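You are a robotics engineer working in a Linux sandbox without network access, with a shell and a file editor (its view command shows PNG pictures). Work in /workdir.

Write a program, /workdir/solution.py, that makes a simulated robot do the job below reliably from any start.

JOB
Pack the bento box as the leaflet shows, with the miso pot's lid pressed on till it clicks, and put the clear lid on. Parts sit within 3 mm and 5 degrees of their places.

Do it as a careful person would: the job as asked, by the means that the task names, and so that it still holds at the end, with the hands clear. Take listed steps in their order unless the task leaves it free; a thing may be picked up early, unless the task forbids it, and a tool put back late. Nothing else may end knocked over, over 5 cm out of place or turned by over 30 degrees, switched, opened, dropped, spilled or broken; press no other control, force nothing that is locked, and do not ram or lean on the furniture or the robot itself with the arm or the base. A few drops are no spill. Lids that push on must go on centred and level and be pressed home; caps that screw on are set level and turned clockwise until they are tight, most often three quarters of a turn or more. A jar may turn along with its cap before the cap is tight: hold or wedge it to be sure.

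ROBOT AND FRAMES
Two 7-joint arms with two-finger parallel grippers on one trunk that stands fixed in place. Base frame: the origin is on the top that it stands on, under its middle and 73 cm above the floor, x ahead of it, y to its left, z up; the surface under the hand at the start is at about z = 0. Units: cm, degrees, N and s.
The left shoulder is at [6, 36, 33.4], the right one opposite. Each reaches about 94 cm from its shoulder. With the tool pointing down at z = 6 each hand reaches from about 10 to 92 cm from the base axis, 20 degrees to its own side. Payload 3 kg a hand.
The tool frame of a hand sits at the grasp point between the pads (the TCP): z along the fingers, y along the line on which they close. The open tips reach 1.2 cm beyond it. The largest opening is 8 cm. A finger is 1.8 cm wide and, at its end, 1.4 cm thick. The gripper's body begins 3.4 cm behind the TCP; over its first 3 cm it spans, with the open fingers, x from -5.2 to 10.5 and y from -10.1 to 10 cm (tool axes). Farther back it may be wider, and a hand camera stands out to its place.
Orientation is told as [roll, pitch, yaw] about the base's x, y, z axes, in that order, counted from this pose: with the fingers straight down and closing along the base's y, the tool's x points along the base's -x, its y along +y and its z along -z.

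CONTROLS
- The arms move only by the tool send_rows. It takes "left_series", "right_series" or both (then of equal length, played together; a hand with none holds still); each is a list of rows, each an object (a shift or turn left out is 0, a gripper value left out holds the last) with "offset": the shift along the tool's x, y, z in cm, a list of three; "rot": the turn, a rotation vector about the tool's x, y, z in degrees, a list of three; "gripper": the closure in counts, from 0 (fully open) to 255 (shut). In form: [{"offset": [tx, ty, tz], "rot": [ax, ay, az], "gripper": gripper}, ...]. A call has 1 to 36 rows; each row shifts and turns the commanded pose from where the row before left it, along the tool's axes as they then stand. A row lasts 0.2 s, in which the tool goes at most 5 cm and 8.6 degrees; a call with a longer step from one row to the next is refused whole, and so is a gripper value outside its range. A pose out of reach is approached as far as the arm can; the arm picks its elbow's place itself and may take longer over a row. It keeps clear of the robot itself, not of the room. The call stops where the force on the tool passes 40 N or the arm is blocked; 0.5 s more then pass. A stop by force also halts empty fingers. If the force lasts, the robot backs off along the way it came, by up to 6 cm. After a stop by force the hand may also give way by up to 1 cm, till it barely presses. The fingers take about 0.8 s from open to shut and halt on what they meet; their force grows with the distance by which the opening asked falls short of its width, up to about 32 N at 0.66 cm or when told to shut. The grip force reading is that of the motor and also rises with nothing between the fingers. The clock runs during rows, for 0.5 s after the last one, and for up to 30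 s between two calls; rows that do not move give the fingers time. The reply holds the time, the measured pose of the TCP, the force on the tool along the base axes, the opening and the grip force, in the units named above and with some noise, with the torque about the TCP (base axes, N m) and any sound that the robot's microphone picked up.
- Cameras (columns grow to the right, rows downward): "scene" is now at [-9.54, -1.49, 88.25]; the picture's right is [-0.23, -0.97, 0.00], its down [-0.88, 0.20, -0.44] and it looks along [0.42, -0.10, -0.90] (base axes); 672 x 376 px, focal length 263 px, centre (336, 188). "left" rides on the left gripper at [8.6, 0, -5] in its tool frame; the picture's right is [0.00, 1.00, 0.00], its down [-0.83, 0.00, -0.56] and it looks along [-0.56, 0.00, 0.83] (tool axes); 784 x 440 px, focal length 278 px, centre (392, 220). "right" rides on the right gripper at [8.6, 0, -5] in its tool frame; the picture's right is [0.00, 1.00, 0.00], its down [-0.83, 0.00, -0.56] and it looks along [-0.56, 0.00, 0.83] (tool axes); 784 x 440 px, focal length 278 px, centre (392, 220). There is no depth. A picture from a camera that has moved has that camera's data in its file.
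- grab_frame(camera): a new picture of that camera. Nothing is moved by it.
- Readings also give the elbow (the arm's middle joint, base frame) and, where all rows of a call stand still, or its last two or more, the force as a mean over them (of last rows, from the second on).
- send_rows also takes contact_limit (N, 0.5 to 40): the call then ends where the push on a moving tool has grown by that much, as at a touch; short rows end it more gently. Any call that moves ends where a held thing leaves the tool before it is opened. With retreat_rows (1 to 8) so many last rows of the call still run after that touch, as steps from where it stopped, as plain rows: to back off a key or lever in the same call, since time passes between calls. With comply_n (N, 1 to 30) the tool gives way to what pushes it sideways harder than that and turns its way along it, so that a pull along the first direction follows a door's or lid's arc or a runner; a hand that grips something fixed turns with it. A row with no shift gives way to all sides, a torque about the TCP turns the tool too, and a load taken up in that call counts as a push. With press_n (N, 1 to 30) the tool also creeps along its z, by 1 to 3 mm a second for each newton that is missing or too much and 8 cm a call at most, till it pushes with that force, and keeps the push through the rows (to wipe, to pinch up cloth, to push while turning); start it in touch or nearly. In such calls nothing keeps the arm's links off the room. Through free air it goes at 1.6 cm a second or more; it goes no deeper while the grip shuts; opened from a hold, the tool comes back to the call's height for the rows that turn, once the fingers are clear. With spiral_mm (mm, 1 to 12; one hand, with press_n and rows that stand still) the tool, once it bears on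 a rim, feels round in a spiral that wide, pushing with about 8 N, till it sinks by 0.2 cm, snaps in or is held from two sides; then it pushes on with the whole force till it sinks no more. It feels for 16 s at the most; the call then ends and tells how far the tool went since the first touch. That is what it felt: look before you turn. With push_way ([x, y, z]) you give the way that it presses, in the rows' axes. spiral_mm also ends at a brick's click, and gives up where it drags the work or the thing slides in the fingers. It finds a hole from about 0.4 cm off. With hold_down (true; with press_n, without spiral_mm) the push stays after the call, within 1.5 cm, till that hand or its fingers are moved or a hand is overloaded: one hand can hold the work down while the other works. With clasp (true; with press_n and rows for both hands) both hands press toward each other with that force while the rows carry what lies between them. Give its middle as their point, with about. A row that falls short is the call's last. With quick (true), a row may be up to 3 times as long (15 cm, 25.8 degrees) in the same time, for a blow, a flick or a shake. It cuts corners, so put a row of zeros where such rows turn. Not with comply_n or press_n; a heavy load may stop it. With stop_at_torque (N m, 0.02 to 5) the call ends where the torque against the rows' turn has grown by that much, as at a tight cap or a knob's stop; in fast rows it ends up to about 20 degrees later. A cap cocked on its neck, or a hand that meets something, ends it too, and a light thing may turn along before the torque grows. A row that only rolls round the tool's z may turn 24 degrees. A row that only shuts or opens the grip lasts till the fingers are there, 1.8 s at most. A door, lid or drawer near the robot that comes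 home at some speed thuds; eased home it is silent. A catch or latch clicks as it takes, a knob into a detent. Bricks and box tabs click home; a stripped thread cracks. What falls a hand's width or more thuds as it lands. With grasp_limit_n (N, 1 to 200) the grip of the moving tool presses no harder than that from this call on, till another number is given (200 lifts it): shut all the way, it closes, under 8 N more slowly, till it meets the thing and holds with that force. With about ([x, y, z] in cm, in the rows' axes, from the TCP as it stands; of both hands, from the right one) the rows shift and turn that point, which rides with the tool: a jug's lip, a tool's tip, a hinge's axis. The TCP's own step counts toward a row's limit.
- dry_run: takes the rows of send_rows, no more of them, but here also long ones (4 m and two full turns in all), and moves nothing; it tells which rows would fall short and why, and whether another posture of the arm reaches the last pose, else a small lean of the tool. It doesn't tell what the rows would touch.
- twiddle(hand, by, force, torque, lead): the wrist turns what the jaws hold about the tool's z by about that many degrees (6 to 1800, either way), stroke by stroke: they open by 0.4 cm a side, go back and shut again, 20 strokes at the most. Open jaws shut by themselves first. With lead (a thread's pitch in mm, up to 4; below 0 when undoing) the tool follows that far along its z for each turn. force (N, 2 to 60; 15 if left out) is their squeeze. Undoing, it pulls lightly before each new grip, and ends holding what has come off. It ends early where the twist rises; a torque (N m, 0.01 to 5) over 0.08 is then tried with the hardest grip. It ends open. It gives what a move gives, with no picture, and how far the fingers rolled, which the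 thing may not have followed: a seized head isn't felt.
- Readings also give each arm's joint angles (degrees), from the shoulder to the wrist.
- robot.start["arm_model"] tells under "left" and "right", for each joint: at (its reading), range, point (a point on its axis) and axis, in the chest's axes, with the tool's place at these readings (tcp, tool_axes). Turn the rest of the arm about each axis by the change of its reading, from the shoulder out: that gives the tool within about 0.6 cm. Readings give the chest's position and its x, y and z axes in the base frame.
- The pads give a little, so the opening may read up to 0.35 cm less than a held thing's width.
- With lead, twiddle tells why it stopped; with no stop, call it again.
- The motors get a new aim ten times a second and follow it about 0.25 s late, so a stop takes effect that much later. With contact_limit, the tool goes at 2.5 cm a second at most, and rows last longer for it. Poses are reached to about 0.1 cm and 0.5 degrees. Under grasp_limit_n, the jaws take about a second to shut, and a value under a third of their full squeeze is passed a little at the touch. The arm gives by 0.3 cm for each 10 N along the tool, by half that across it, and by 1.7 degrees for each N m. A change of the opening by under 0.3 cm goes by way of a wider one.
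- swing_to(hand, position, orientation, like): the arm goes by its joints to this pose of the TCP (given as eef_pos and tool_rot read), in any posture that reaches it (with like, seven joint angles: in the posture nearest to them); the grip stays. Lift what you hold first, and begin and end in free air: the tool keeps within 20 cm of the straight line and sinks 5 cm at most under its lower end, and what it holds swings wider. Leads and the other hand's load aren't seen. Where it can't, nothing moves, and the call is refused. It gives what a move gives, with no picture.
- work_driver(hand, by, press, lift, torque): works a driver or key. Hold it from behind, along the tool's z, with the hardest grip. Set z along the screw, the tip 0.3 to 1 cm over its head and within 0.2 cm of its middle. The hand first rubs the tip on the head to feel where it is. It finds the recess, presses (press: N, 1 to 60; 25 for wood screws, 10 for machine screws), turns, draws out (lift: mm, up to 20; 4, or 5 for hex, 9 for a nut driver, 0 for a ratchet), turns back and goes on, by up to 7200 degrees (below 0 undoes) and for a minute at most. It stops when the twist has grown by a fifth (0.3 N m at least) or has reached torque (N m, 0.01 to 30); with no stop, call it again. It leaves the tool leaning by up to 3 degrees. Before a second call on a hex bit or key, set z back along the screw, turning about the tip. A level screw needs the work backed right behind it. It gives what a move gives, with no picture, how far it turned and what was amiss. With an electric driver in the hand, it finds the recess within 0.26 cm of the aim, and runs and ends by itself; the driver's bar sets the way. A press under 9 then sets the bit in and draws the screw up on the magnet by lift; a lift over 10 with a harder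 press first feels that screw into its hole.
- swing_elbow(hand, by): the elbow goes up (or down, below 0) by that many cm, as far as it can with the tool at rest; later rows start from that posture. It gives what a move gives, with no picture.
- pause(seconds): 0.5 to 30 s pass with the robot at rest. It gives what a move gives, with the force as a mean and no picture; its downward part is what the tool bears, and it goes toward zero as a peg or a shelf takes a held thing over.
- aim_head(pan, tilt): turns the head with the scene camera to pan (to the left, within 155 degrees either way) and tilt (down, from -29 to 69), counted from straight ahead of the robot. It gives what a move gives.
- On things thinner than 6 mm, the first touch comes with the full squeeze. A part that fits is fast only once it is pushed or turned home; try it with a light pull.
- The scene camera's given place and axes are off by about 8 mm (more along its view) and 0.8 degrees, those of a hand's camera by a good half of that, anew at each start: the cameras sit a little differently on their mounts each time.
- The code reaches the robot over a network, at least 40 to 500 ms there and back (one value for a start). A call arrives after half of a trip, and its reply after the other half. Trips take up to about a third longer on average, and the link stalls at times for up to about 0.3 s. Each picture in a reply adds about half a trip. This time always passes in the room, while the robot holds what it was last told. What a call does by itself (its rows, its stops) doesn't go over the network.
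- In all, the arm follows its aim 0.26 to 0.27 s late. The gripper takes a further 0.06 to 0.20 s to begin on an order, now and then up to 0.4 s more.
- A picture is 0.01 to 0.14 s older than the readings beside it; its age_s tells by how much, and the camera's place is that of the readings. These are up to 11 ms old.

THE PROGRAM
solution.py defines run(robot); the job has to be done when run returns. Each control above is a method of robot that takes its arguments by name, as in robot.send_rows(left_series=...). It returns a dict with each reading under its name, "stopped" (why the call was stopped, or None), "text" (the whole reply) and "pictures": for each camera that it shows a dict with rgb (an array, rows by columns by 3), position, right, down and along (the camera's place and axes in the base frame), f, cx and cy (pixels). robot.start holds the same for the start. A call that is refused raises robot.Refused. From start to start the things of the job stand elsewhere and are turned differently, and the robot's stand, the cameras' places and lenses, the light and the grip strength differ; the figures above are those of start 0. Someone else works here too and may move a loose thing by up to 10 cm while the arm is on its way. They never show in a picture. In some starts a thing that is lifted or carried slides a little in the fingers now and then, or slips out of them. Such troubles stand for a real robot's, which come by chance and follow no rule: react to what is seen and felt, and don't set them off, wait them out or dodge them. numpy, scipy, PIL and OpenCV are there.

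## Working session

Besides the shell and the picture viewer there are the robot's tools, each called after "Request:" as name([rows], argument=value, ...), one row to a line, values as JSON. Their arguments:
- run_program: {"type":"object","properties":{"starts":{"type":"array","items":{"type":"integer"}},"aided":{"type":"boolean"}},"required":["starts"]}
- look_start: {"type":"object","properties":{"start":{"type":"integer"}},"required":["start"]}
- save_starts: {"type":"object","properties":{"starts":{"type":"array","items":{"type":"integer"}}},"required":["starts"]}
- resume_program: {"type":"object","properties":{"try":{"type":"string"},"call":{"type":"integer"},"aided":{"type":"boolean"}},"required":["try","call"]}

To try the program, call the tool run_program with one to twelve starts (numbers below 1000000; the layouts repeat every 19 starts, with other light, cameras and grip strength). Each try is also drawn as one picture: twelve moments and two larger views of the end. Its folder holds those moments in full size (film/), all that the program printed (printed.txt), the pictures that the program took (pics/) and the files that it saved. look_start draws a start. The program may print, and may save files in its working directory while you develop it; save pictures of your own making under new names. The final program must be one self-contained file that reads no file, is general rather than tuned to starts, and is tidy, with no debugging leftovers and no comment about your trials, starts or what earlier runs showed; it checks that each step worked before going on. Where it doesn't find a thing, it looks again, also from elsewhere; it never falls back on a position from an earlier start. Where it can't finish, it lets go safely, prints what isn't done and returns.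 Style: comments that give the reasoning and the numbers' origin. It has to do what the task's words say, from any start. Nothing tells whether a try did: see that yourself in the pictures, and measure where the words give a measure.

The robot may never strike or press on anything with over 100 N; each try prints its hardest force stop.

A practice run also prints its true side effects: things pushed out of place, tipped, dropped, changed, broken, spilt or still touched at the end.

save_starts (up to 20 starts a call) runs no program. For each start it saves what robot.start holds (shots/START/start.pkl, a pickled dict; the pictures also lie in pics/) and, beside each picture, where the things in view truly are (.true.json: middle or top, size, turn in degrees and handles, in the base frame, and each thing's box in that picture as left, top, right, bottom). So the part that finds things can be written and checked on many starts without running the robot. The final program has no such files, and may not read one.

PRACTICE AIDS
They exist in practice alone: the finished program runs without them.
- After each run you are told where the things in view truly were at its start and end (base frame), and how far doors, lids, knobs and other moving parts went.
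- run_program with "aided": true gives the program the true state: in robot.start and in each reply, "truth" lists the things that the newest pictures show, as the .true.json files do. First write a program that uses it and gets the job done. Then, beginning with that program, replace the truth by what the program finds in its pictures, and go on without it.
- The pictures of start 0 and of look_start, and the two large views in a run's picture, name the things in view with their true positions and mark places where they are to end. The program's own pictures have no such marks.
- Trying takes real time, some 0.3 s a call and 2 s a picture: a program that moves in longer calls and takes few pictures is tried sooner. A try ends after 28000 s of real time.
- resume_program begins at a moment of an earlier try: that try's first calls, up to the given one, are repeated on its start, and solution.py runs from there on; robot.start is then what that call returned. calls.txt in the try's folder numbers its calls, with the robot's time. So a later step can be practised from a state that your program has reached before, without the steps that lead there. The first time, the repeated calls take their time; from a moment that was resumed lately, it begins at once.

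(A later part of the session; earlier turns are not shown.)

```bash
cd /workdir; sed -n 520,960p src/30_job.py
```

```text
            tool = np.r_[compose(pose, np.array([offset, 0, height, turn])), pitch, 0]
            tool[:2] += heading(tool[3]) * 0.8 * np.sin(np.radians(pitch))
            tool[3] = arm.yaw_for(tool, tool[3])
            if width < 7 and min(arm.ease(tool), arm.ease(raised(tool, TRAVEL + 1)), arm.base_gap(tool) - 9.5) >= 0:
                for spare, shift in product(spares, shifts):
                    shifted = tool + np.r_[shift * heading(tool[3] + 90), 0, 0, 0, 0]
                    if clearance(shifted, width + spare, obstacles, width) > 0.11:
                        return Grip(arm, shifted, width, width + spare, 30 * abs(offset))
            return None
        # Near the leaflet, the hand may have room only towards one end of a divider.
        for way in product(pitches, (0, -3, 3, -6, 6) if part in DIVIDERS else (0,), turns):
            if fitting(bites[-1], *way):
                yield next(filter(None, (fitting(bite, *way) for bite in bites)))

    def puts(self, grip, thing, goal):
        """Poses of the tool that set the thing at `goal`, the fingers closing across the box."""
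        part, held = thing.part, relative(grip.tool[:4], thing.pose)
        if part.period == 0:
            yaws = [goal[3] + held[3], goal[3] + held[3] + 180]
        elif part is CLEAR_LID or part in DIVIDERS or abs(wrap(held[3], 180)) < 1:
            yaws = [goal[3], goal[3] + 180][:360 // part.period]
        else:
            yaws = []
        if part is OMELETTE and yaws:
            yaws = [thing.pose[3] + wrap(goal[3] - thing.pose[3], 180)]
        for yaw in yaws:
            tool = tool_to_put(np.append(goal[:3], yaw), held, grip.tool)
            tool[3] = grip.arm.yaw_for(tool, tool[3])
            yield tool

    def any_grips(self, arm, thing):
        """Ways for this arm to grip a thing however it lies.

        The hand can lean by -33 to 50 degrees, and roll by 23, before its body is as low as its tips.
        """
        part, obstacles, ground = thing.part, self.obstacles(thing), surface(thing.part, thing.pose)[:, 2].min()
        angles, widths, points = zip(*holds(part))
        turns = (attitude(thing.pose) * Rotation.from_euler('ZXY', angles, degrees=True)).as_euler('ZYX', degrees=True)
        # How far the tips go past the point that they meet, and how much wider they are opened.
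        sizes = list(product([depth for depth in (1.3, 0.9, 0.6, 0.35, 0.15) if depth < part.size[2] / 2 + 0.2],
                             (1.6, 1.0, 0.6)))
        for turn, width, point in zip(turns, widths, points):
            tool = np.r_[placed(thing.pose, point), turn]
            tool[3] = arm.yaw_for(tool, tool[3])
            if not (-34 < tool[4] < 51 and abs(tool[5]) < 23) or min(arm.ease(tool), arm.base_gap(tool) - 9.5) < 0:
                continue
            for depth, spare in sizes:
                deep, opening = np.r_[placed(tool, [0, 0, TIP - depth]), tool[3:]], width + spare
                if lowest_tip(deep, opening) > ground - 0.1 and all(
                        clearance(drawn_back(deep, by), opening, obstacles, width) > 0.11 for by in (0, 1.5, 3)):
                    flaw = 30 * (1.3 - depth) + 2 * abs(tool[5]) + 4 * abs(point[0])
                    yield Grip(arm, deep, width, opening, flaw + RANDOM.uniform(0, 10))
                    break

    def resting_puts(self, grip, thing, spots):
        """(grip, put) for setting a thing down at each spot, square to the box and as upright as may be.

        Let go within 35 degrees of upright, it drops onto its foot; from upside down it takes two goes.
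        """
        part, arm, obstacles = thing.part, grip.arm, self.obstacles(thing)
        held = relative(grip.tool, thing.pose)
        leaning = righting_lean(held)
        for spot, turn in product(spots, range(0, 360, 180 if part.large else 45)):
            askew = abs(wrap(turn, part.period)) if part.period else 0
            for share in (1, 0.9, 0.8, 0.5):
                put = leaning * share
                put[3] = arm.yaw_for(spot, spot[3] + turn - compose(put, held)[3])
                end = compose(put, held)
                lowest = min(surface(part, end)[:, 2].min(), lowest_tip(put, grip.opening))
                put[:3] = spot[:3] - np.append(middle_of(part, end)[:2], lowest)
                if clearance(put, grip.opening, obstacles) > 0.3:
                    flaw = 6 * max(tilt(end) - 12, 0) + 1.5 * askew + apart(spot, spots[0])
                    yield grip._replace(flaw=grip.flaw + flaw), put
                    break

    def effort(self, grip, put):
        """How awkward a grip and its put are; infinite if out of reach, or if the grip has failed twice."""
        arm, tool = grip.arm, grip.tool
        ease = min(arm.ease(pose) for pose in (tool, put, raised(put, max(put[2], TRAVEL + 1))))
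        misses = sum(apart(miss, tool) < 1.2 and abs(wrap(miss[3] - tool[3], 180)) < 20 for miss in self.misses)
        if ease < 0 or misses > 1:
            return np.inf
        return (grip.flaw + 150 * misses + 60 * (arm.side == 'left') + 2 * abs(tool[4]) - 30 * (grip.opening - grip.width)
                + 60 * max(0, 2 - ease) + 30 * max(0, 11.5 - arm.base_gap(tool))
                + 0.2 * abs(put[3] - tool[3]) + 0.2 * abs(put[3] - 90 * arm.sign))

    def choose(self, options):
        """The easiest of the (grip, put) options that the robot confirms to be in reach."""
        ranked = sorted(((self.effort(*option), k) for k, option in enumerate(options)))
        for cost, k in ranked[:20]:
            grip, put = options[k]
            if cost < np.inf:
                arm = grip.arm
                self.use(arm)
                if arm.can_follow(*arm.route(arm.aim, grip.tool), *arm.route(grip.tool, put)):
                    return grip, put
                note('   no', arm.side, grip.tool, put, arm.base_gap(grip.tool))  # DEV
        return None

    def direct_ways(self, thing, goal):
        """Each (grip, put) that takes an upright thing straight to `goal`."""
        part = thing.part
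        pitches = (0, 15, 25, 33, 40) if part is CLEAR_LID else (0,)
        # The fingers don't fit into a cup, and a fall of over 2 mm rolls the lumpy meatball
        # over. So it is held as high as will do: 1.2 mm higher, it would work its way out.
        bite = 1.24 if part is MEATBALL and not thing.fallen else part.bite
        return ((grip, put) for arm in self.arms.values() for grip in self.grips(arm, thing, pitches, bite)
                for put in self.puts(grip, thing, goal))

    def fetching_ways(self, thing):
        """Each grip's best (grip, put) to a free spot from which there is a roomy way into the box."""
        part, grips = thing.part, []
        goal = compose(self.box, np.array(dict(LEAFLET)[part]))

        def promise(grip):
            held = relative(grip.tool, thing.pose)
            return self.effort(grip, grip.tool) + 6 * max(tilt(compose(righting_lean(held), held)) - 12, 0)

        def roomy(spot):
            return any(grip.opening > grip.width + 1.3 and self.effort(grip, put) < np.inf
                       for grip, put in self.direct_ways(Thing(part, spot), goal))
        for arm in self.arms.values():
            grips += sorted(self.any_grips(arm, thing) if thing.tumbled else
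                            self.grips(arm, thing, (0, -10, -18, -25, -31, 15, 30, 40), part.bite), key=promise)[:14]
        if part is CLEAR_LID:
            spots = [] if thing.home is None else [thing.home]
        else:
            spots = list(islice(filter(roomy, self.free_spots(thing)[::4]), 8)) if grips else []
        return [way for grip in grips
                for way in sorted(self.resting_puts(grip, thing, spots), key=lambda way: self.effort(*way))[:1]]

    def hover(self, tool, grip):
        if self.arm.travel(raised(tool, max(tool[2] + HOVER, 7.2)), opening=grip.opening):
            return True
        self.arm.lift_elbow(0)
        return False

    def sight(self, thing, grip):
        """Brings the hand over a thing. Gives the grip's pose, or None if the thing has moved."""
        part, planned = thing.part, thing.pose.copy()

        def tool():
            return tool_to_put(thing.pose, relative(grip.tool[:4], planned), grip.tool)

        def unmoved(within):
            return (thing in self.things and not thing.tumbled
                    and apart(thing.pose, planned) < within and abs(thing.pose[3] - planned[3]) < 10)
        # A long thing, or one in the box, shows well only from above; the close
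        # look then just has to tell that nothing has moved since.
        large, boxed = part.large, covers(BOX, self.box, planned)
        seen = True
        if part in DIVIDERS:
            seen = self.see_divider(thing)
        elif large:
            seen = self.see(self.look_from(*planned[:2], 24, wrap(planned[3] + 90, 180)), thing)
        elif boxed:
            seen = self.inspect(thing)
        if seen and unmoved(1.0):
            if not self.hover(tool(), grip):
                return None
            view = self.look()
            if not boxed and (large or not self.see(view, thing)):
                # A look too slanting to measure by may still show the outline where it was.
                pose, agreement = fit(view, part, thing.pose, reach=0.3)
                note('   hover', relative(thing.pose, pose), agreement)  # DEV
                aside = abs(relative(thing.pose, pose)[1]) if large else apart(thing.pose, pose)
                seen = agreement > 0.25 and aside < 0.35
        if not seen:
            # It may be just where it was, and only hidden from close by.
            self.find(thing)
            seen = not large and unmoved(0.4) and self.hover(tool(), grip)
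        return tool() if seen and unmoved(1.0) else None

    def close_on(self, thing, grip, tool, above):
        """Comes down from `above` and shuts the fingers. Tells whether they hold the thing."""
        arm, part = self.arm, thing.part
        if abs(arm.opening - grip.opening) > 0.12:
            arm.open_to(grip.opening)
        # A tumbled thing is known less well, and the tips may meet the ground first.
        slack = 0.35 * thing.tumbled
        if (arm.feel_to(above) and arm.trim(above, 0.05 if covers(BOX, self.box, tool) else 0.12)
                and any(arm.feel_to(tool) or arm.at[2] < tool[2] + 0.2 + slack for _ in range(2))):
            arm.trim(tool, 0.15, 0.05 if part is MEATBALL else 0.12)
            arm.shut(part.force)
            note('   shut', arm.at - tool, arm.opening)  # DEV
            # The pads give, so the opening reads up to 0.35 less than the width.
            arm.holding = max(grip.width - 0.5 - slack, 0.15) < arm.opening < grip.width + 0.25 + slack
        self.origin = grip._replace(tool=arm.at.copy())
        if not arm.holding:
            note('   MISSED', arm.at - tool, arm.opening, DEV.mark(self, 'missed'))  # DEV
            self.misses.append(tool)
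            arm.open_to(grip.opening)
            arm.rise()
            self.find(thing)
        return arm.holding

    def take(self, thing, grip):
        """Grips a thing. Gives its pose in the tool's frame, or None if it has to be planned anew."""
        arm, part = self.arm, thing.part
        if thing.tumbled:
            above = drawn_back(grip.tool, 3.0)
            taken = self.hover(above - [0, 0, 2, 0, 0, 0], grip) and self.close_on(thing, grip, grip.tool, above)
            return relative(arm.at, thing.pose) if taken else None
        tool = self.sight(thing, grip)
        if tool is None:
            return None
        # In the box the fingers first have to pass between wall and divider.
        above = RIM + TIP + 0.2 if covers(BOX, self.box, tool) else thing.pose[2] + part.size[2] + TIP + 0.5
        if not self.close_on(thing, grip, tool, raised(tool, above)):
            return None
        # The fingers have centred and squared it; along them it is where it was seen.
        held = relative(arm.at[:4], thing.pose)
        held[1] = 0
        if part.period == 180:
            held[3] -= wrap(held[3], 90)
        if part is CLEAR_LID:
            self.draw_out(thing)
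            self.origin.tool[:2] = arm.at[:2]
        thing.pose = compose(self.origin.tool[:4], held)
        thing.home = thing.pose.copy()
        return held

    def draw_out(self, thing):
        """An arm's base bulges to 10 cm from its axis, and would catch the edge of what lies under it."""
        arm, edge = self.arm, wall_points(thing.part, thing.pose)[:, :2]
        away = min((point - shoulder[:2] for point in edge for shoulder in SHOULDERS.values()), key=np.linalg.norm)
        if np.linalg.norm(away) < 10.7:
            shift = heading(bearing(away)) * 10.7 - away
            arm.move(raised(arm.aim, arm.aim[2] + 0.3), arm.aim + np.r_[shift, 0.3, 0, 0, 0], step=0.4)

    def hangs_level(self, held):
        """Whether the clear lid is seen to hang level. Sets its height and turn in `held` to those seen."""
        tool = self.arm.at[:4]
        pose, agreement = fit(self.look(), CLEAR_LID, compose(tool, held), (0, 1, 2, 3), 0.5, strict=False)
        note('   hangs', relative(tool, pose) - held, agreement, DEV.slide(self.arm, CLEAR_LID, held))  # DEV
        if agreement > 0.3:
            held[2:] = relative(tool, pose)[2:]
        return agreement > 0.3

    def lift(self, height):
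        """Raises the load gently and straight up, so that it doesn't swing in the light grip."""
        arm = self.arm
        return arm.move(raised(arm.aim, height), step=0.5) and arm.holding

    def carry(self, part, held, place, put):
        """Carries the load over its place in the box, wherever that is by then.

        Gives the tool's pose that sets it down, or None if it did not get there.
        """
        arm = self.arm
        height = RIM + (4.0 if part is CLEAR_LID else 1.3) - held[2]
        if not self.lift(height) or part is CLEAR_LID and not self.hangs_level(held):
            return None
        for fresh in (False, True):
            tool = tool_to_put(compose(self.box, place), held, put)
            if not (arm.travel(raised(tool, height), height, step=1.5) and arm.holding):
                return None
            if part is CLEAR_LID:
                # The box can't be measured through it.
                return tool_to_put(compose(self.box, place), held, put) if self.hangs_level(held) else None
            if fresh or self.box_still(self.look()):
                note('   carried', arm.opening, None if fresh else DEV.slide(arm, part, held))  # DEV
                return tool
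            self.locate_box()

    def bring(self, thing, place):
        """One attempt to bring a thing to its place in the box. Tells whether it was put there."""
        part, goal = thing.part, compose(self.box, place)
        if thing.tumbled and part in DIVIDERS:
            held, put = self.rescue(thing, goal)
        else:
            choice = None if thing.tumbled else self.choose(list(self.direct_ways(thing, goal)))
            if not choice:
                note('BRING', part.name, thing.pose, self.arm.side, 'fetch')  # DEV
                self.set_aside(thing)
                return False
            grip, put = choice
            note('BRING', part.name, thing.pose, grip.arm.side, grip.tool, '%.2f' % grip.opening, 'put', put)  # DEV
            held = self.take(thing, grip)
        if held is None:
            return False
        arm = self.arm
        # The plan has settled which way round the thing goes in.
        turn = put[3] + held[3] - goal[3]
        place = place + [0, 0, 0, turn - (wrap(turn, part.period) if part.period else 0)]
        # It stays level if the hand keeps the pitch at which it really gripped.
        put[4] = arm.at[4]
        # A divider that doesn't go in may have slid along the fingers.
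        for slide in (0, 0.4, -0.4, 0) if part in DIVIDERS else (0,) if part is CLEAR_LID else (0, 0):
            tool = self.carry(part, held + [slide, 0, 0, 0], place, put)
            if tool is not None and self.put_in(part, tool):
                thing.pose = compose(self.box, place)
                return True
            if tool is None or not arm.holding:
                break
            note('   BLOCKED', arm.at - tool, DEV.mark(self, 'blocked'))  # DEV
            arm.move(raised(arm.aim, tool[2] - place[2] + RIM + 1.5), step=2.0)
            if part is not CLEAR_LID:
                self.locate_box()
        self.recover(thing)
        return False

    def recover(self, thing):
        """After a carry that failed: puts the load back if it is still held, and finds out where it is."""
        arm, self.shaken = self.arm, True
        if arm.holding:
            self.put_back()
        else:
            note('   LOST', arm.at, arm.opening, DEV.mark(self, 'lost'))  # DEV
            self.misses += [self.origin.tool] * thing.tumbled
            thing.pose, thing.fallen = np.r_[arm.at[:2], 0, 0], True
            arm.rise()
        if thing.fallen:
            self.find(thing)
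        else:
            self.locate_box()

    def set_aside(self, *things):
        """One attempt to bring to a free spot one of these things, which have strayed or which no upright hand gets."""
        if not any(self.fetch(thing) for thing in things):
            self.make_room(things[RANDOM.integers(len(things))])

    def fetch(self, thing):
        """Takes a thing to where it can be gripped as usual. Tells whether there was a way to try."""
        choice = self.choose(self.fetching_ways(thing))
        if not choice:
            return False
        (grip, put), arm, height = choice, self.arm, 13 if thing.part.large else TRAVEL + 1
        end = compose(put, relative(grip.tool, thing.pose))
        note('RIGHTING', thing.part.name, arm.side, grip.tool, '%.2f' % grip.opening, 'put', put, 'end tilt %.0f' % tilt(end))  # DEV
        self.shaken |= covers(BOX, self.box, thing.middle)
        if self.take(thing, grip) is not None:
            thing.place = None
            if not (self.lift(max(height, arm.aim[2] + 3)) and arm.travel(raised(put, height), step=1.5)
                    and self.set_down(put, 0)):
                self.recover(thing)
            elif thing.tumbled:
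                thing.pose = end
                self.find(thing)
            else:
                thing.pose = end[:4]
        return True

    def stacks(self):
        """What has been set in or on its seat, and those seats."""
        return {top: seat for top, (seat, _) in SEATS.items() if self.packed(top) or top is POT_LID and self.capped}

    def neighbours(self, thing):
        """The single small things that may be in the fingers' way to this one, the nearest first."""
        stacked = [part for stack in self.stacks().items() for part in stack]
        compartment = relative(self.box, thing.pose)[:2]
        gaps = {other: cdist(surface(other.part, other.pose), surface(thing.part, thing.pose)).min()
                for other in self.things if not (other is thing or other.part.large or other.part in stacked)
                and min(relative(self.box, other.pose)[:2] * compartment) > 0}
        return sorted((other for other in gaps if gaps[other] < 2.5), key=gaps.get)

    def drags(self, thing):
        """Each (grip, put) in which the shut tips press on a thing's top and slide it to where it has more room."""
        body, middle, obstacles = surface(thing.part, thing.pose), thing.middle, self.obstacles(thing)
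        if thing.part is CLEAR_LID:
            # Its handle may be out of reach under an arm; anywhere else on its top will do.
            tops, leads = placed(thing.pose, list(product((-9, 0, 9), (-6.5, 6.5), [1.3]))), (0,)
        else:
            top = body[np.hypot(*(body - middle)[:, :2].T) < 2.6, 2].max(initial=middle[2] + min(thing.part.size) / 2)
            tops, leads = [np.append(middle[:2], top)], (0, 0.25)
        beside = obstacles[obstacles[:, 2] > body[:, 2].min() + 0.3, :2]

        def crowding(shift):
            """Other things near by count, and so does an arm's base, which keeps the hands off within 20 cm."""
            nearness, spot = np.exp(-cdist(body[:, :2] + shift, beside).min(1, initial=9)).mean(), middle[:2] + shift
            return (np.log(nearness + 0.01) + 0.05 * apart(spot, MEETING)
                    + 0.5 * sum(max(0, 20 - apart(spot, base)) for base in SHOULDERS.values()))
        for shift in 2.2 * heading(np.arange(0, 360, 20)).T:
            gain = crowding(0) - crowding(shift)
            for arm, top, turn, lead in product(self.arms.values(), tops, range(0, 360, 45), leads):
                tool = np.r_[top + np.append(lead * shift, TIP), arm.yaw_for(top, self.box[3] + turn), 0, 0]
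                put = tool + np.r_[shift, 0, 0, 0, 0]
                if gain > 0.05 and all(arm.base_gap(pose) > 9.5 and clearance(pose, 0, obstacles) > 0.11
                                       for pose in (tool, put)):
                    yield Grip(arm, tool, 0, 0, 200 * (lead - gain)), put

    def drag(self, thing):
        """Slides a thing to where it has more room. Tells whether there was a way to try."""
        choice = self.choose(list(self.drags(thing)))
        if not choice:
            return False
        (arm, tool, *_), put = choice
        note('   DRAG', thing.part.name, thing.middle, tool, put[:2] - tool[:2])  # DEV
        if not (arm.travel(raised(tool, max(TRAVEL, tool[2] + 2)), opening=0)
                and self.stroke(tool, put[:4] - tool[:4], 1.0)):
            self.misses.append(tool)
        self.find(thing)
        return True

    def line_up(self, thing):
        """Nudges a thing to its compartment's middle line, where the fingers fit. Tells whether it was off it."""
        x, y, _, turn = relative(self.box, thing.pose)[:4]
        place = np.array([x, np.copysign(4.5, y), FLOOR, 0 if thing.part.period == 180 else turn])
        shift, turn = self.offset(thing, place)
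        off = (covers(BOX, self.box, thing.pose) and thing.part not in BALLS and self.within_nudge(thing, place)
               and (shift > 0.2 or turn > 4))
        if off:
            self.nudge(thing, place)
            self.inspect(thing)
        return off

    def make_room(self, thing):
        """No hand gets at this thing: it is slid aside, or a neighbour is taken or slid away."""
        self.shaken |= covers(BOX, self.box, thing.middle)
        means = [(self.line_up, thing), *product((self.fetch, self.line_up, self.drag), self.neighbours(thing))]
        # What does not help must not be all that is ever tried.
        means.insert(RANDOM.choice([0, len(means)]), (self.drag, thing))
        if next((what for how, what in means if how(what)), None) is not thing:
            self.find(thing)

    def rescue(self, thing, goal):
        """Gets a fallen divider into the usual grip. Gives its pose in the tool's frame and the put, or two Nones.

        One that lies flat can only be gripped across its width, so the other hand takes it over.
        """
        part, options = thing.part, []
        for arm in self.arms.values():
            for grip in self.any_grips(arm, thing):
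                held = relative(grip.tool, thing.pose)
                if tilt(held) < 45:
                    options += [(grip, put) for put in self.slot_puts(arm, held[:4], goal)]
                else:
                    options += [(grip, self.meeting(arm, part, held))]
        choice = self.choose(options)
        if not choice:
            self.make_room(thing)
            return None, None
        grip, put = choice
        note('BRING', part.name, thing.pose, grip.arm.side, grip.tool, '%.2f' % grip.opening, 'put', put, 'rescue')  # DEV
        standing = tilt(relative(grip.tool, thing.pose)) < 45
        if not standing:
            # The other hand will need its camera set.
            self.use(self.other)
            self.use(grip.arm)
        held, arm = self.take(thing, grip), self.arm
        if held is None:
```

```bash
cd /workdir; sed -n 960,1390p src/30_job.py
```

```text
        if held is None:
            return None, None
        # The fingers have centred and squared it.
        held[3:] -= wrap(held[3:], 90)
        held[1] -= middle_of(part, held)[1]
        if self.lift(max(14, arm.aim[2] + 5)):
            if standing and arm.move(arm.aim * [1, 1, 1, 1, 0, 0]) and arm.holding:
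                return held[:4], put
            held = None if standing else self.hand_over(part, held, put)
            if held is not None:
                return held, max(self.slot_puts(self.arm, held, goal), key=self.arm.ease)
        self.recover(thing)
        return None, None

    @staticmethod
    def slot_puts(arm, held, goal):
        for turn in (0, 180):
            put = tool_to_put(goal + [0, 0, 0, turn], held, np.zeros(6))
            put[3] = arm.yaw_for(put, put[3])
            yield put

    @staticmethod
    def meeting(arm, part, held):
        """The tool's pose that holds a divider out with its top edge towards the other arm; each hand rolls half way."""
        roll = arm.sign * tilt(held) / 2
        tool = max((np.r_[0, 0, 0, 0, 0, roll], np.r_[0, 0, 0, 180 * arm.sign, 0, -roll]),
                   key=lambda tool: arm.sign * frame(compose(tool, held))[1, 2])
        tool[:3] = MEETING - middle_of(part, compose(tool, held))
        return tool

    def hand_over(self, part, held, meeting):
        """Passes a divider to the other hand. Gives its pose in that hand's frame, or None."""
        giver, taker = self.arm, self.other
        # It is turned only there, where its ends are clear of the leaflet.
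        for pose in np.linspace(np.r_[meeting[:3], giver.aim[3:]], meeting, 3):
            if not giver.move(pose, step=1.5):
                return None
            giver.lift_elbow()
        if not (giver.trim(meeting) and giver.holding):
            return None
        divider, behind = compose(giver.at, held), part.size[2] - part.bite + TIP
        tool = min((compose(divider, np.array([0, 0, behind, turn])) for turn in (0, 180)), key=lambda tool: abs(tool[3]))
        if (taker.move(drawn_back(tool, 12), drawn_back(tool, 3), opening=2.4) and taker.trim(drawn_back(tool, 3))
                and taker.feel_to(tool) and taker.trim(tool)):
            taker.shut(part.force)
            taker.holding = 0.15 < taker.opening < 0.65
        note('   HAND OVER', taker.at - tool, taker.opening, taker.force, giver.at - meeting)  # DEV
        held = relative(taker.at, divider)
        leaver = giver if taker.holding else taker
        leaver.open_to(leaver.opening + 1.6)
        leaver.move(drawn_back(leaver.aim, 8), step=1.5)
        leaver.park()
        if leaver is taker:
            return None
        self.arm = taker
        self.origin = Grip(taker, np.r_[self.origin.tool[:2], behind, taker.yaw_for(self.origin.tool, self.origin.tool[3]), 0, 0], 0, 0)
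        if not (taker.move(taker.aim * [1, 1, 1, 1, 0, 0]) and taker.holding):
            return None
        return np.array([held[0], 0, held[2], held[3] - wrap(held[3], 180)])

    def put_in(self, part, tool):
        """Lowers the load into its place and lets go. Keeps hold of it if it is blocked."""
        if part in DIVIDERS:
            return self.slot_in(part, tool)
        if part is POT_LID and not self.capped:
            return self.cap(tool)
        if part is CLEAR_LID:
            return self.cover(tool)
        if part in BALLS:
            # The tips have to stay clear of the cup's rim, or they would drag it as they open.
            return self.set_down(tool, max(CUP_RIM + TIP + 0.07 - tool[2], 0), level=0.05)
        return self.set_down(tool, part.drop)

    def release(self, by=None):
        """Opens no wider than there is room for in the box, and lifts the hand clear."""
        arm = self.arm
        arm.open_to(arm.opening + (by or (0.44 if arm.opening > 4 else 0.8)))
        arm.rise()

    def set_down(self, tool, drop, level=0.12):
        arm = self.arm
        low, near = raised(tool, tool[2] + drop), raised(tool, tool[2] + drop + 0.4)
        if arm.feel_to(near) and arm.trim(near, 0.1) and arm.feel_to(low, step=0.25):
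            arm.trim(low, 0.06, level)
        note('   down', arm.at - tool)  # DEV
        # A thing that has slid down in the fingers lands early; what
        # else it could come down on is at least 2 cm higher.
        if not arm.holding or arm.at[2] > near[2] + 0.4:
            return False
        self.release()
        return True

    def put_back(self):
        """Sets the load down where it was taken from."""
        arm, tool = self.arm, self.origin.tool
        note('   PUT BACK')  # DEV
        arm.travel(raised(tool, TRAVEL + 1), step=3.0)
        arm.feel_to(raised(tool, tool[2] + 3))
        arm.trim(raised(tool, tool[2] + 3))
        arm.feel_to(tool)
        self.release()

    def press(self, spot, top, force):
        """Presses on a top with the shut finger tips. Gives how much too high they found it."""
        arm = self.arm
        # A leaning hand touches with the lower edge of its tips, which are 1.8 wide.
        tip = tool_axes(*arm.aim[3:]) @ [-0.9 * np.clip(arm.aim[4] / 10, -1, 1), 0, TIP]
        tool = np.r_[np.append(spot[:2], top) - tip, arm.aim[3:]]
        arm.move(raised(tool, arm.aim[2]), opening=0)
        arm.shut(200)
        arm.feel_to(raised(tool, tool[2] - 0.6), 3, 0.3)
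        arm.feel_to(raised(tool, tool[2] - 1.6), force, 0.2)
        excess = arm.at[2] - tool[2]
        note('   pressed', excess)  # DEV
        arm.rise()
        return excess

    def slot_in(self, part, tool):
        """A divider has only 1 mm of play at each end, so it goes in one end first.

        That end is dipped below the rim and slid against the wall, which nudges the light
        box along; the other end then has all the play. The gap between the ribs is felt for.
        """
        arm = self.arm
        along, across = (np.append(heading(tool[3] + turn), 0) for turn in (0, 90))
        corner = np.append(self.box[:2], FLOOR) + part.size[0] / 2 * along

        def pose(slide, height, tilt=0.0, aside=0.0):
            tilted = swung(tool, corner, tilt * across)
            tilted[:3] += slide * along + aside * across + [0, 0, height - FLOOR]
            return tilted

        def reach(goal):
            # A push of over 3 N on an end would turn the divider in the fingers.
            free = arm.feel_to(goal, 2.2, 0.3) or arm.feel_to(goal, 2.2, 0.3)
            note('   slot', free, (arm.at - goal)[:3] @ np.array([along, across, [0, 0, 1]]).T, '%.2f' % (arm.at - goal)[3])  # DEV
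            return arm.holding and abs(arm.at[2] - goal[2]) < 0.25
        above, dipped = pose(-0.27, RIM + 0.9, 4), RIM - 0.4
        if not (reach(above) and arm.trim(above, 0.05) and reach(pose(-0.27, dipped, 4))
                and reach(pose(0.22, dipped, 4)) and reach(pose(0.22, dipped))):
            return False
        # The short one is held right above the long one, which the finger tips must not reach.
        lowest = FLOOR if part is LONG_DIVIDER else FLOOR + part.bite + 0.15
        for aside in (0, 0.1, -0.1, 0.2, -0.2):
            note('   aside', aside)  # DEV
            if aside:
                reach(pose(0.14, dipped + 0.1, 0, aside))
                arm.trim(pose(0.14, dipped + 0.1, 0, aside), 0.05)
            if reach(pose(0.14, lowest + 0.7, 0, aside)):
                arm.feel_to(pose(0.14, lowest, 0, aside), 2.2, 0.3)
                self.release()
                middle = arm.at[:3] + along * ((corner - arm.at[:3]) @ along - part.size[0] / 2)
                if self.press(middle, FLOOR + part.size[2], 6) > 0.3:
                    raise Trouble(f'the {part.name} has jammed')
                return True
        return False

    def cap(self, tool):
        """Presses the pot's lid on, and keeps hold of it till it has clicked.

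        It drops over the neck within 1 mm, and under 12 N mostly draws the light pot in from 3 mm.
        """
        arm, pot = self.arm, self.seat(POT_LID)
        clicks, height = arm.clicks, arm.aim[2]
        for radius, turn in ((0, 0), *product((0.15, 0.3), (0, 180, 90, 270))):
            # The pot shows just below the lid; a try that failed may have moved it.
            seen, agreement = fit(self.look(load=1.5), POT, pot.pose, (0, 1))
            note('   pot', seen - pot.pose, agreement, DEV.error(POT, seen))  # DEV
            if agreement > 0.6:
                tool[:2] += seen[:2] - pot.pose[:2]
                pot.pose = seen
            above = tool + np.r_[radius * heading(tool[3] + turn), 1.3, 0, 0, 0]
            if not (arm.feel_to(above) and arm.trim(above, 0.05) and arm.holding):
                return False
            arm.feel_to(raised(above, tool[2] - 0.3), 2, 0.15)
            note('   lid touch', radius, turn, arm.at - tool, arm.clicks)  # DEV
            arm.feel_to(raised(above, tool[2] - 1.0), 12 + 20 * radius, 0.15)
            if arm.clicks > clicks:
                self.capped = True
                self.release()
                return True
            arm.move(raised(arm.aim, height), step=1.0)
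        return False

    def cover(self, tool):
        """The clear lid has about 1 mm of play each way, so it goes on one corner first.

        That corner is hooked over the box's from outside and drawn in, which squares the
        light box in it; the other two sides then have all the play as they come down.
        """
        arm = self.arm
        along, across = (np.append(heading(self.box[3] + turn), 0) for turn in (0, 90))
        corner = placed(self.box, [-12.3, 9.3, COVERED])

        def pose(out, height, end=0.0, side=0.0):
            """`end` and `side` are tilts; 2.5 and 3.2 degrees lift the far skirts by 1 cm."""
            tilted = swung(tool, corner, -end * across - side * along)
            tilted[:3] += out * (across - along) + [0, 0, height - COVERED]
            return tilted
        above = pose(0.45, RIM + 0.6, 2.5, 3.2)
        if not (arm.feel_to(above) and arm.trim(above, 0.08)):
            return False
        # It keeps drawing as it levels out, or the joints' slip of 1 mm would use up the play.
        for stage in ((0.45, RIM - 0.5, 2.5, 3.2), (-0.3, RIM - 0.5, 2.5, 3.2), (-0.42, RIM - 0.5, 2.5),
                      (-0.54, RIM - 0.5), (-0.58, COVERED + 0.2), (-0.5, COVERED - 0.1)):
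            free = arm.feel_to(pose(*stage), 5, 0.15)
            note('   cover', stage, free, arm.at - pose(*stage), arm.force)  # DEV
            if not arm.holding or arm.at[2] > pose(*stage)[2] + 0.3:
                return False
        home = arm.at.copy()
        self.release(2.0)
        # With one side still on the rim, the handle would stand 0.5 higher.
        excess = self.press(self.box[:2] + home[:2] - tool[:2], COVERED + CLEAR_LID.size[2], 12)
        if excess > 0.25:
            arm.move(raised(home, arm.aim[2]), opening=self.origin.opening)
            arm.feel_to(raised(home, home[2] + excess))
            arm.shut(CLEAR_LID.force)
            arm.holding = arm.opening > 0.5
        return abs(excess) <= 0.25

    def reach_over(self, spot, level, opening, turn):
        """Brings the fingers over a spot in the box; they close across it, turned by `turn`.

        Gives the pose that has their tips at `level`, or None if they did not get there.
        """
        def pose(arm):
            yaw = arm.yaw_for(spot, self.box[3] + 90 + 90 * arm.sign) + turn
            return np.r_[spot[:2], level + TIP, yaw, 0, 0]
        self.use(min(self.arms.values(),
                     key=lambda arm: (arm.ease(raised(pose(arm), TRAVEL)) < 0, arm is not self.arm)))
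        self.corrections += 1
        tool = pose(self.arm)
        return tool if self.arm.travel(raised(tool, TRAVEL), opening=opening) else None

    def stroke(self, tool, shift, doubt):
        """Presses on a top that the tips meet within `doubt` of this pose, and drags it by `shift`.

        Tells whether they found it.
        """
        arm, near = self.arm, raised(tool, tool[2] + doubt)
        touched = (arm.feel_to(near) and arm.trim(near, 0.08)
                   and not arm.feel_to(raised(tool, tool[2] - doubt), 2, 0.15))
        if touched:
            arm.drag(np.r_[shift, 0, 0], 3)
        note('' if touched else '   NO NUDGE', arm.at - tool)  # DEV
        arm.rise()
        return touched

    def nudge(self, thing, place):
        """Sets right a thing that is a little off by sliding it.

        There is hardly room to grip it again, and the pads hold better than the lacquer does.
        """
        part, goal = thing.part, compose(self.box, place)
        turn = wrap(goal[3] - thing.pose[3], part.period) if part.period else 0.0
        note('   NUDGE', part.name, relative(self.box, goal)[:2] - relative(self.box, thing.pose)[:2], '%.1f' % turn)  # DEV
        # A cup is pressed on both sides of its rim.
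        tool = self.reach_over(thing.pose, place[2] + part.size[2], 3.9 if part in CUPS else 0, -turn / 2)
        if tool is not None and self.stroke(tool, np.r_[goal[:2] - thing.pose[:2], 0, turn], 0.45):
            thing.pose = np.r_[goal[:3], thing.pose[3] + turn]

    def shift_ball(self, thing, goal, turn):
        """A ball only rocks when its top is dragged, so it is pinched just above its cup's rim.

        That is above its middle, where more than 3 N would squeeze it out of the fingers.
        """
        note('   PINCH', thing.part.name, relative(self.box, goal)[:2] - relative(self.box, thing.pose)[:2], turn)  # DEV
        tool, arm = self.reach_over(thing.pose, CUP_RIM + 0.07, 3.9, turn), self.arm
        if tool is not None and arm.feel_to(near := raised(tool, tool[2] + 0.45)) and arm.trim(near, 0.08):
            arm.feel_to(tool, 2, 0.15)
            arm.trim(tool, 0.12, 0.05)
            arm.shut(2.5)
            # The fingers have centred it; along them it is where it was seen.
            along = heading(arm.at[3])
            first = arm.opening  # DEV
            end = np.r_[goal[:2] - along * ((thing.pose[:2] - arm.at[:2]) @ along), arm.at[2:]]
            # It is lifted, or it would take its cup along.
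            aim, height = arm.aim + end - arm.at, arm.aim[2] + 0.35
            arm.move(raised(arm.aim, height), raised(aim, height), raised(aim, height), aim, step=0.15, contact_limit=2)
            arm.trim(end, 0.1)
            note('   pinched', first, arm.opening, arm.at - end)  # DEV
            arm.open_to(3.9)
            thing.pose = np.append(goal[:2], thing.pose[2:])
        arm.rise()

    def offset(self, thing, place):
        """How far (cm, degrees) a thing is known to be from a place in the box."""
        offset, period = relative(self.box, thing.pose) - place, thing.part.period
        return np.hypot(*offset[:2]), abs(wrap(offset[3], period)) if period else 0.0

    def within_nudge(self, thing, place):
        part = thing.part
        if thing.tumbled or part in (*DIVIDERS, CLEAR_LID, POT) or part is POT_LID and not self.capped:
            return False
        shift, turn = self.offset(thing, place)
        return shift < 1.5 and abs(thing.pose[2] - place[2]) < 0.3 and (turn < 30 or part is SUSHI)

    def settle(self, thing, place, demand=0.6):
        """Nudges a thing till it is seen within the share `demand` of 3 mm and 5 degrees of its place."""
        part = thing.part
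        # Ribs hold the dividers and the rim holds the clear lid; touch has shown them to be home.
        if part in DIVIDERS or part is CLEAR_LID:
            self.locate_box() if part in DIVIDERS else self.look_down_on(self.box, 28, CAMERA_DOWN)  # DEV
            note('RESULT', part.name, 'true', DEV.result(part, thing.pose, place, self.box))  # DEV
            return True
        # The pictures are good to 0.5 mm and a nudge to 1 mm; the demand eases with each try.
        for attempt, share in enumerate(np.linspace(max(demand, 0.72 * (part in BALLS)), 0.9, 8)):
            if not self.inspect(thing):
                self.find(thing)
                return False
            shift, turn = self.offset(thing, place)
            note('RESULT', part.name, (relative(self.box, thing.pose) - place)[:2], '%.2f %.1f' % (shift, turn), 'true', DEV.result(part, thing.pose, place, self.box))  # DEV
            if not (self.within_nudge(thing, place) or part is POT):
                return False
            if part in BALLS:
                if self.settle_ball(thing, place, 0.3 * share, attempt):
                    return True
            elif part is POT:
                # The fingers keep off the open pot: it is set right by its lid.
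                return shift < 0.7
            elif max(shift / 0.3, turn / 5) < share:
                return True
            else:
                self.nudge(thing, place)
        return False

    def settle_ball(self, ball, place, limit, attempt):
        """Tells whether a ball and its cup are within `limit` of their place and of each other.

        If not, the ball is set into the cup's middle, or the cup is nudged with the ball in it.
        """
        cup = self.seat(ball.part)
        between = relative(self.box, ball.pose) - relative(self.box, cup.pose)
        note('RESULT', cup.part.name, (relative(self.box, cup.pose) - place)[:2], 'd', between[:2], 'true', DEV.result(cup.part, cup.pose, cup.place, self.box))  # DEV
        # The meatball may keep rolling onto another of its lumps; the two then share what is left.
        if apart(ball.pose, cup.pose) > (limit if attempt < 4 else 1.6 * limit):
            self.shift_ball(ball, cup.pose, (0, 25, -25)[attempt % 3])
        elif max(self.offset(each, place)[0] for each in (ball, cup)) > limit:
            self.nudge(cup, cup.place - between * [0.5, 0.5, 0, 0])
            ball.pose = compose(self.box, place + between * [0.5, 0.5, 0, 0])
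        else:
            return True
        return False

    def review(self):
        """Looks the packed food over, till none of it has had to be touched or one has to be packed again."""
        # A filled cup is looked at with its ball, the capped pot by its lid.
        food = [thing for thing in self.things
                if thing.place is not None and thing.part not in (*DIVIDERS, *self.stacks().values())]
        for demand in (0.68, 0.76, 0.84, 0.9):
            note('REVIEW')  # DEV
            before = self.corrections
            for thing in food:
                if not self.settle(thing, thing.place, demand):
                    thing.place = None
                    return
            if self.corrections == before:
                break
        self.locate_box()
        self.shaken = False

    def pending(self):
        """The leaflet's steps that are not done, as (part, place)."""
        done = [(thing.part, tuple(thing.place)) for thing in self.things if thing.place is not None]
        return [(part, np.array(place, float)) for part, place in LEAFLET if (part, place) not in done]

    def advance(self):
        """Has a go at the first step not done; after a mishap, clears the box of strays and looks it over."""
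        self.arm.lift_elbow()
        part, place = self.pending()[0]
        loose = [thing for thing in self.things if thing.place is None]
        thing = min((thing for thing in loose if thing.part is part),
                    key=lambda thing: apart(thing.pose, compose(self.box, place)))
        nearly = self.within_nudge(thing, place)
        if self.shaken:
            strays = [each for each in loose if (each.tumbled or covers(BOX, self.box, each.pose))
                      and not (each is thing and nearly or each.part in DIVIDERS or each.part is POT_LID and self.capped)]
            if strays:
                self.set_aside(*sorted(strays, key=lambda stray: -stray.middle[2]))
            else:
                self.review()
            return
        aim = place
        if part in BALLS or part is POT_LID and not self.capped:
            # It goes to where its seat really is.
            aim = np.r_[relative(self.box, self.seat(part).pose)[:2], place[2:]]
        if (nearly or self.bring(thing, aim)) and self.settle(thing, place):
            thing.place = place
            # All is looked over before the clear lid goes on.
            self.shaken = len(self.pending()) == 1
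        else:
            self.shaken |= covers(BOX, self.box, thing.middle)

    def pack(self):
        self.use(self.arms['right'])
        self.find_box()
        self.calibrate()
        self.find_leaflet()
        self.survey()
        for left in reversed(range(len(LEAFLET))):
            for _ in range(30):
                self.advance()
                if len(self.pending()) == left:
                    break
            else:
                raise Trouble(f'the {self.pending()[0][0].name} could not be packed')

    def withdraw(self):
        if self.arm and self.arm.holding:
            self.put_back()
        for arm in self.arms.values():
            arm.park()


def run(robot):
    robot = DEV.wrap(robot)  # DEV
    packer = Packer(robot)
    for stage in (packer.pack, packer.withdraw):
        try:
            stage()
        except Exception as trouble:   # whatever it is, the hands still have to let go and leave
            note(traceback.format_exc())  # DEV
            print(f'Stopped: {trouble}.')
    if packer.pending():
        print(f'Not done: {", ".join(part.name for part, _ in packer.pending())}.')
```

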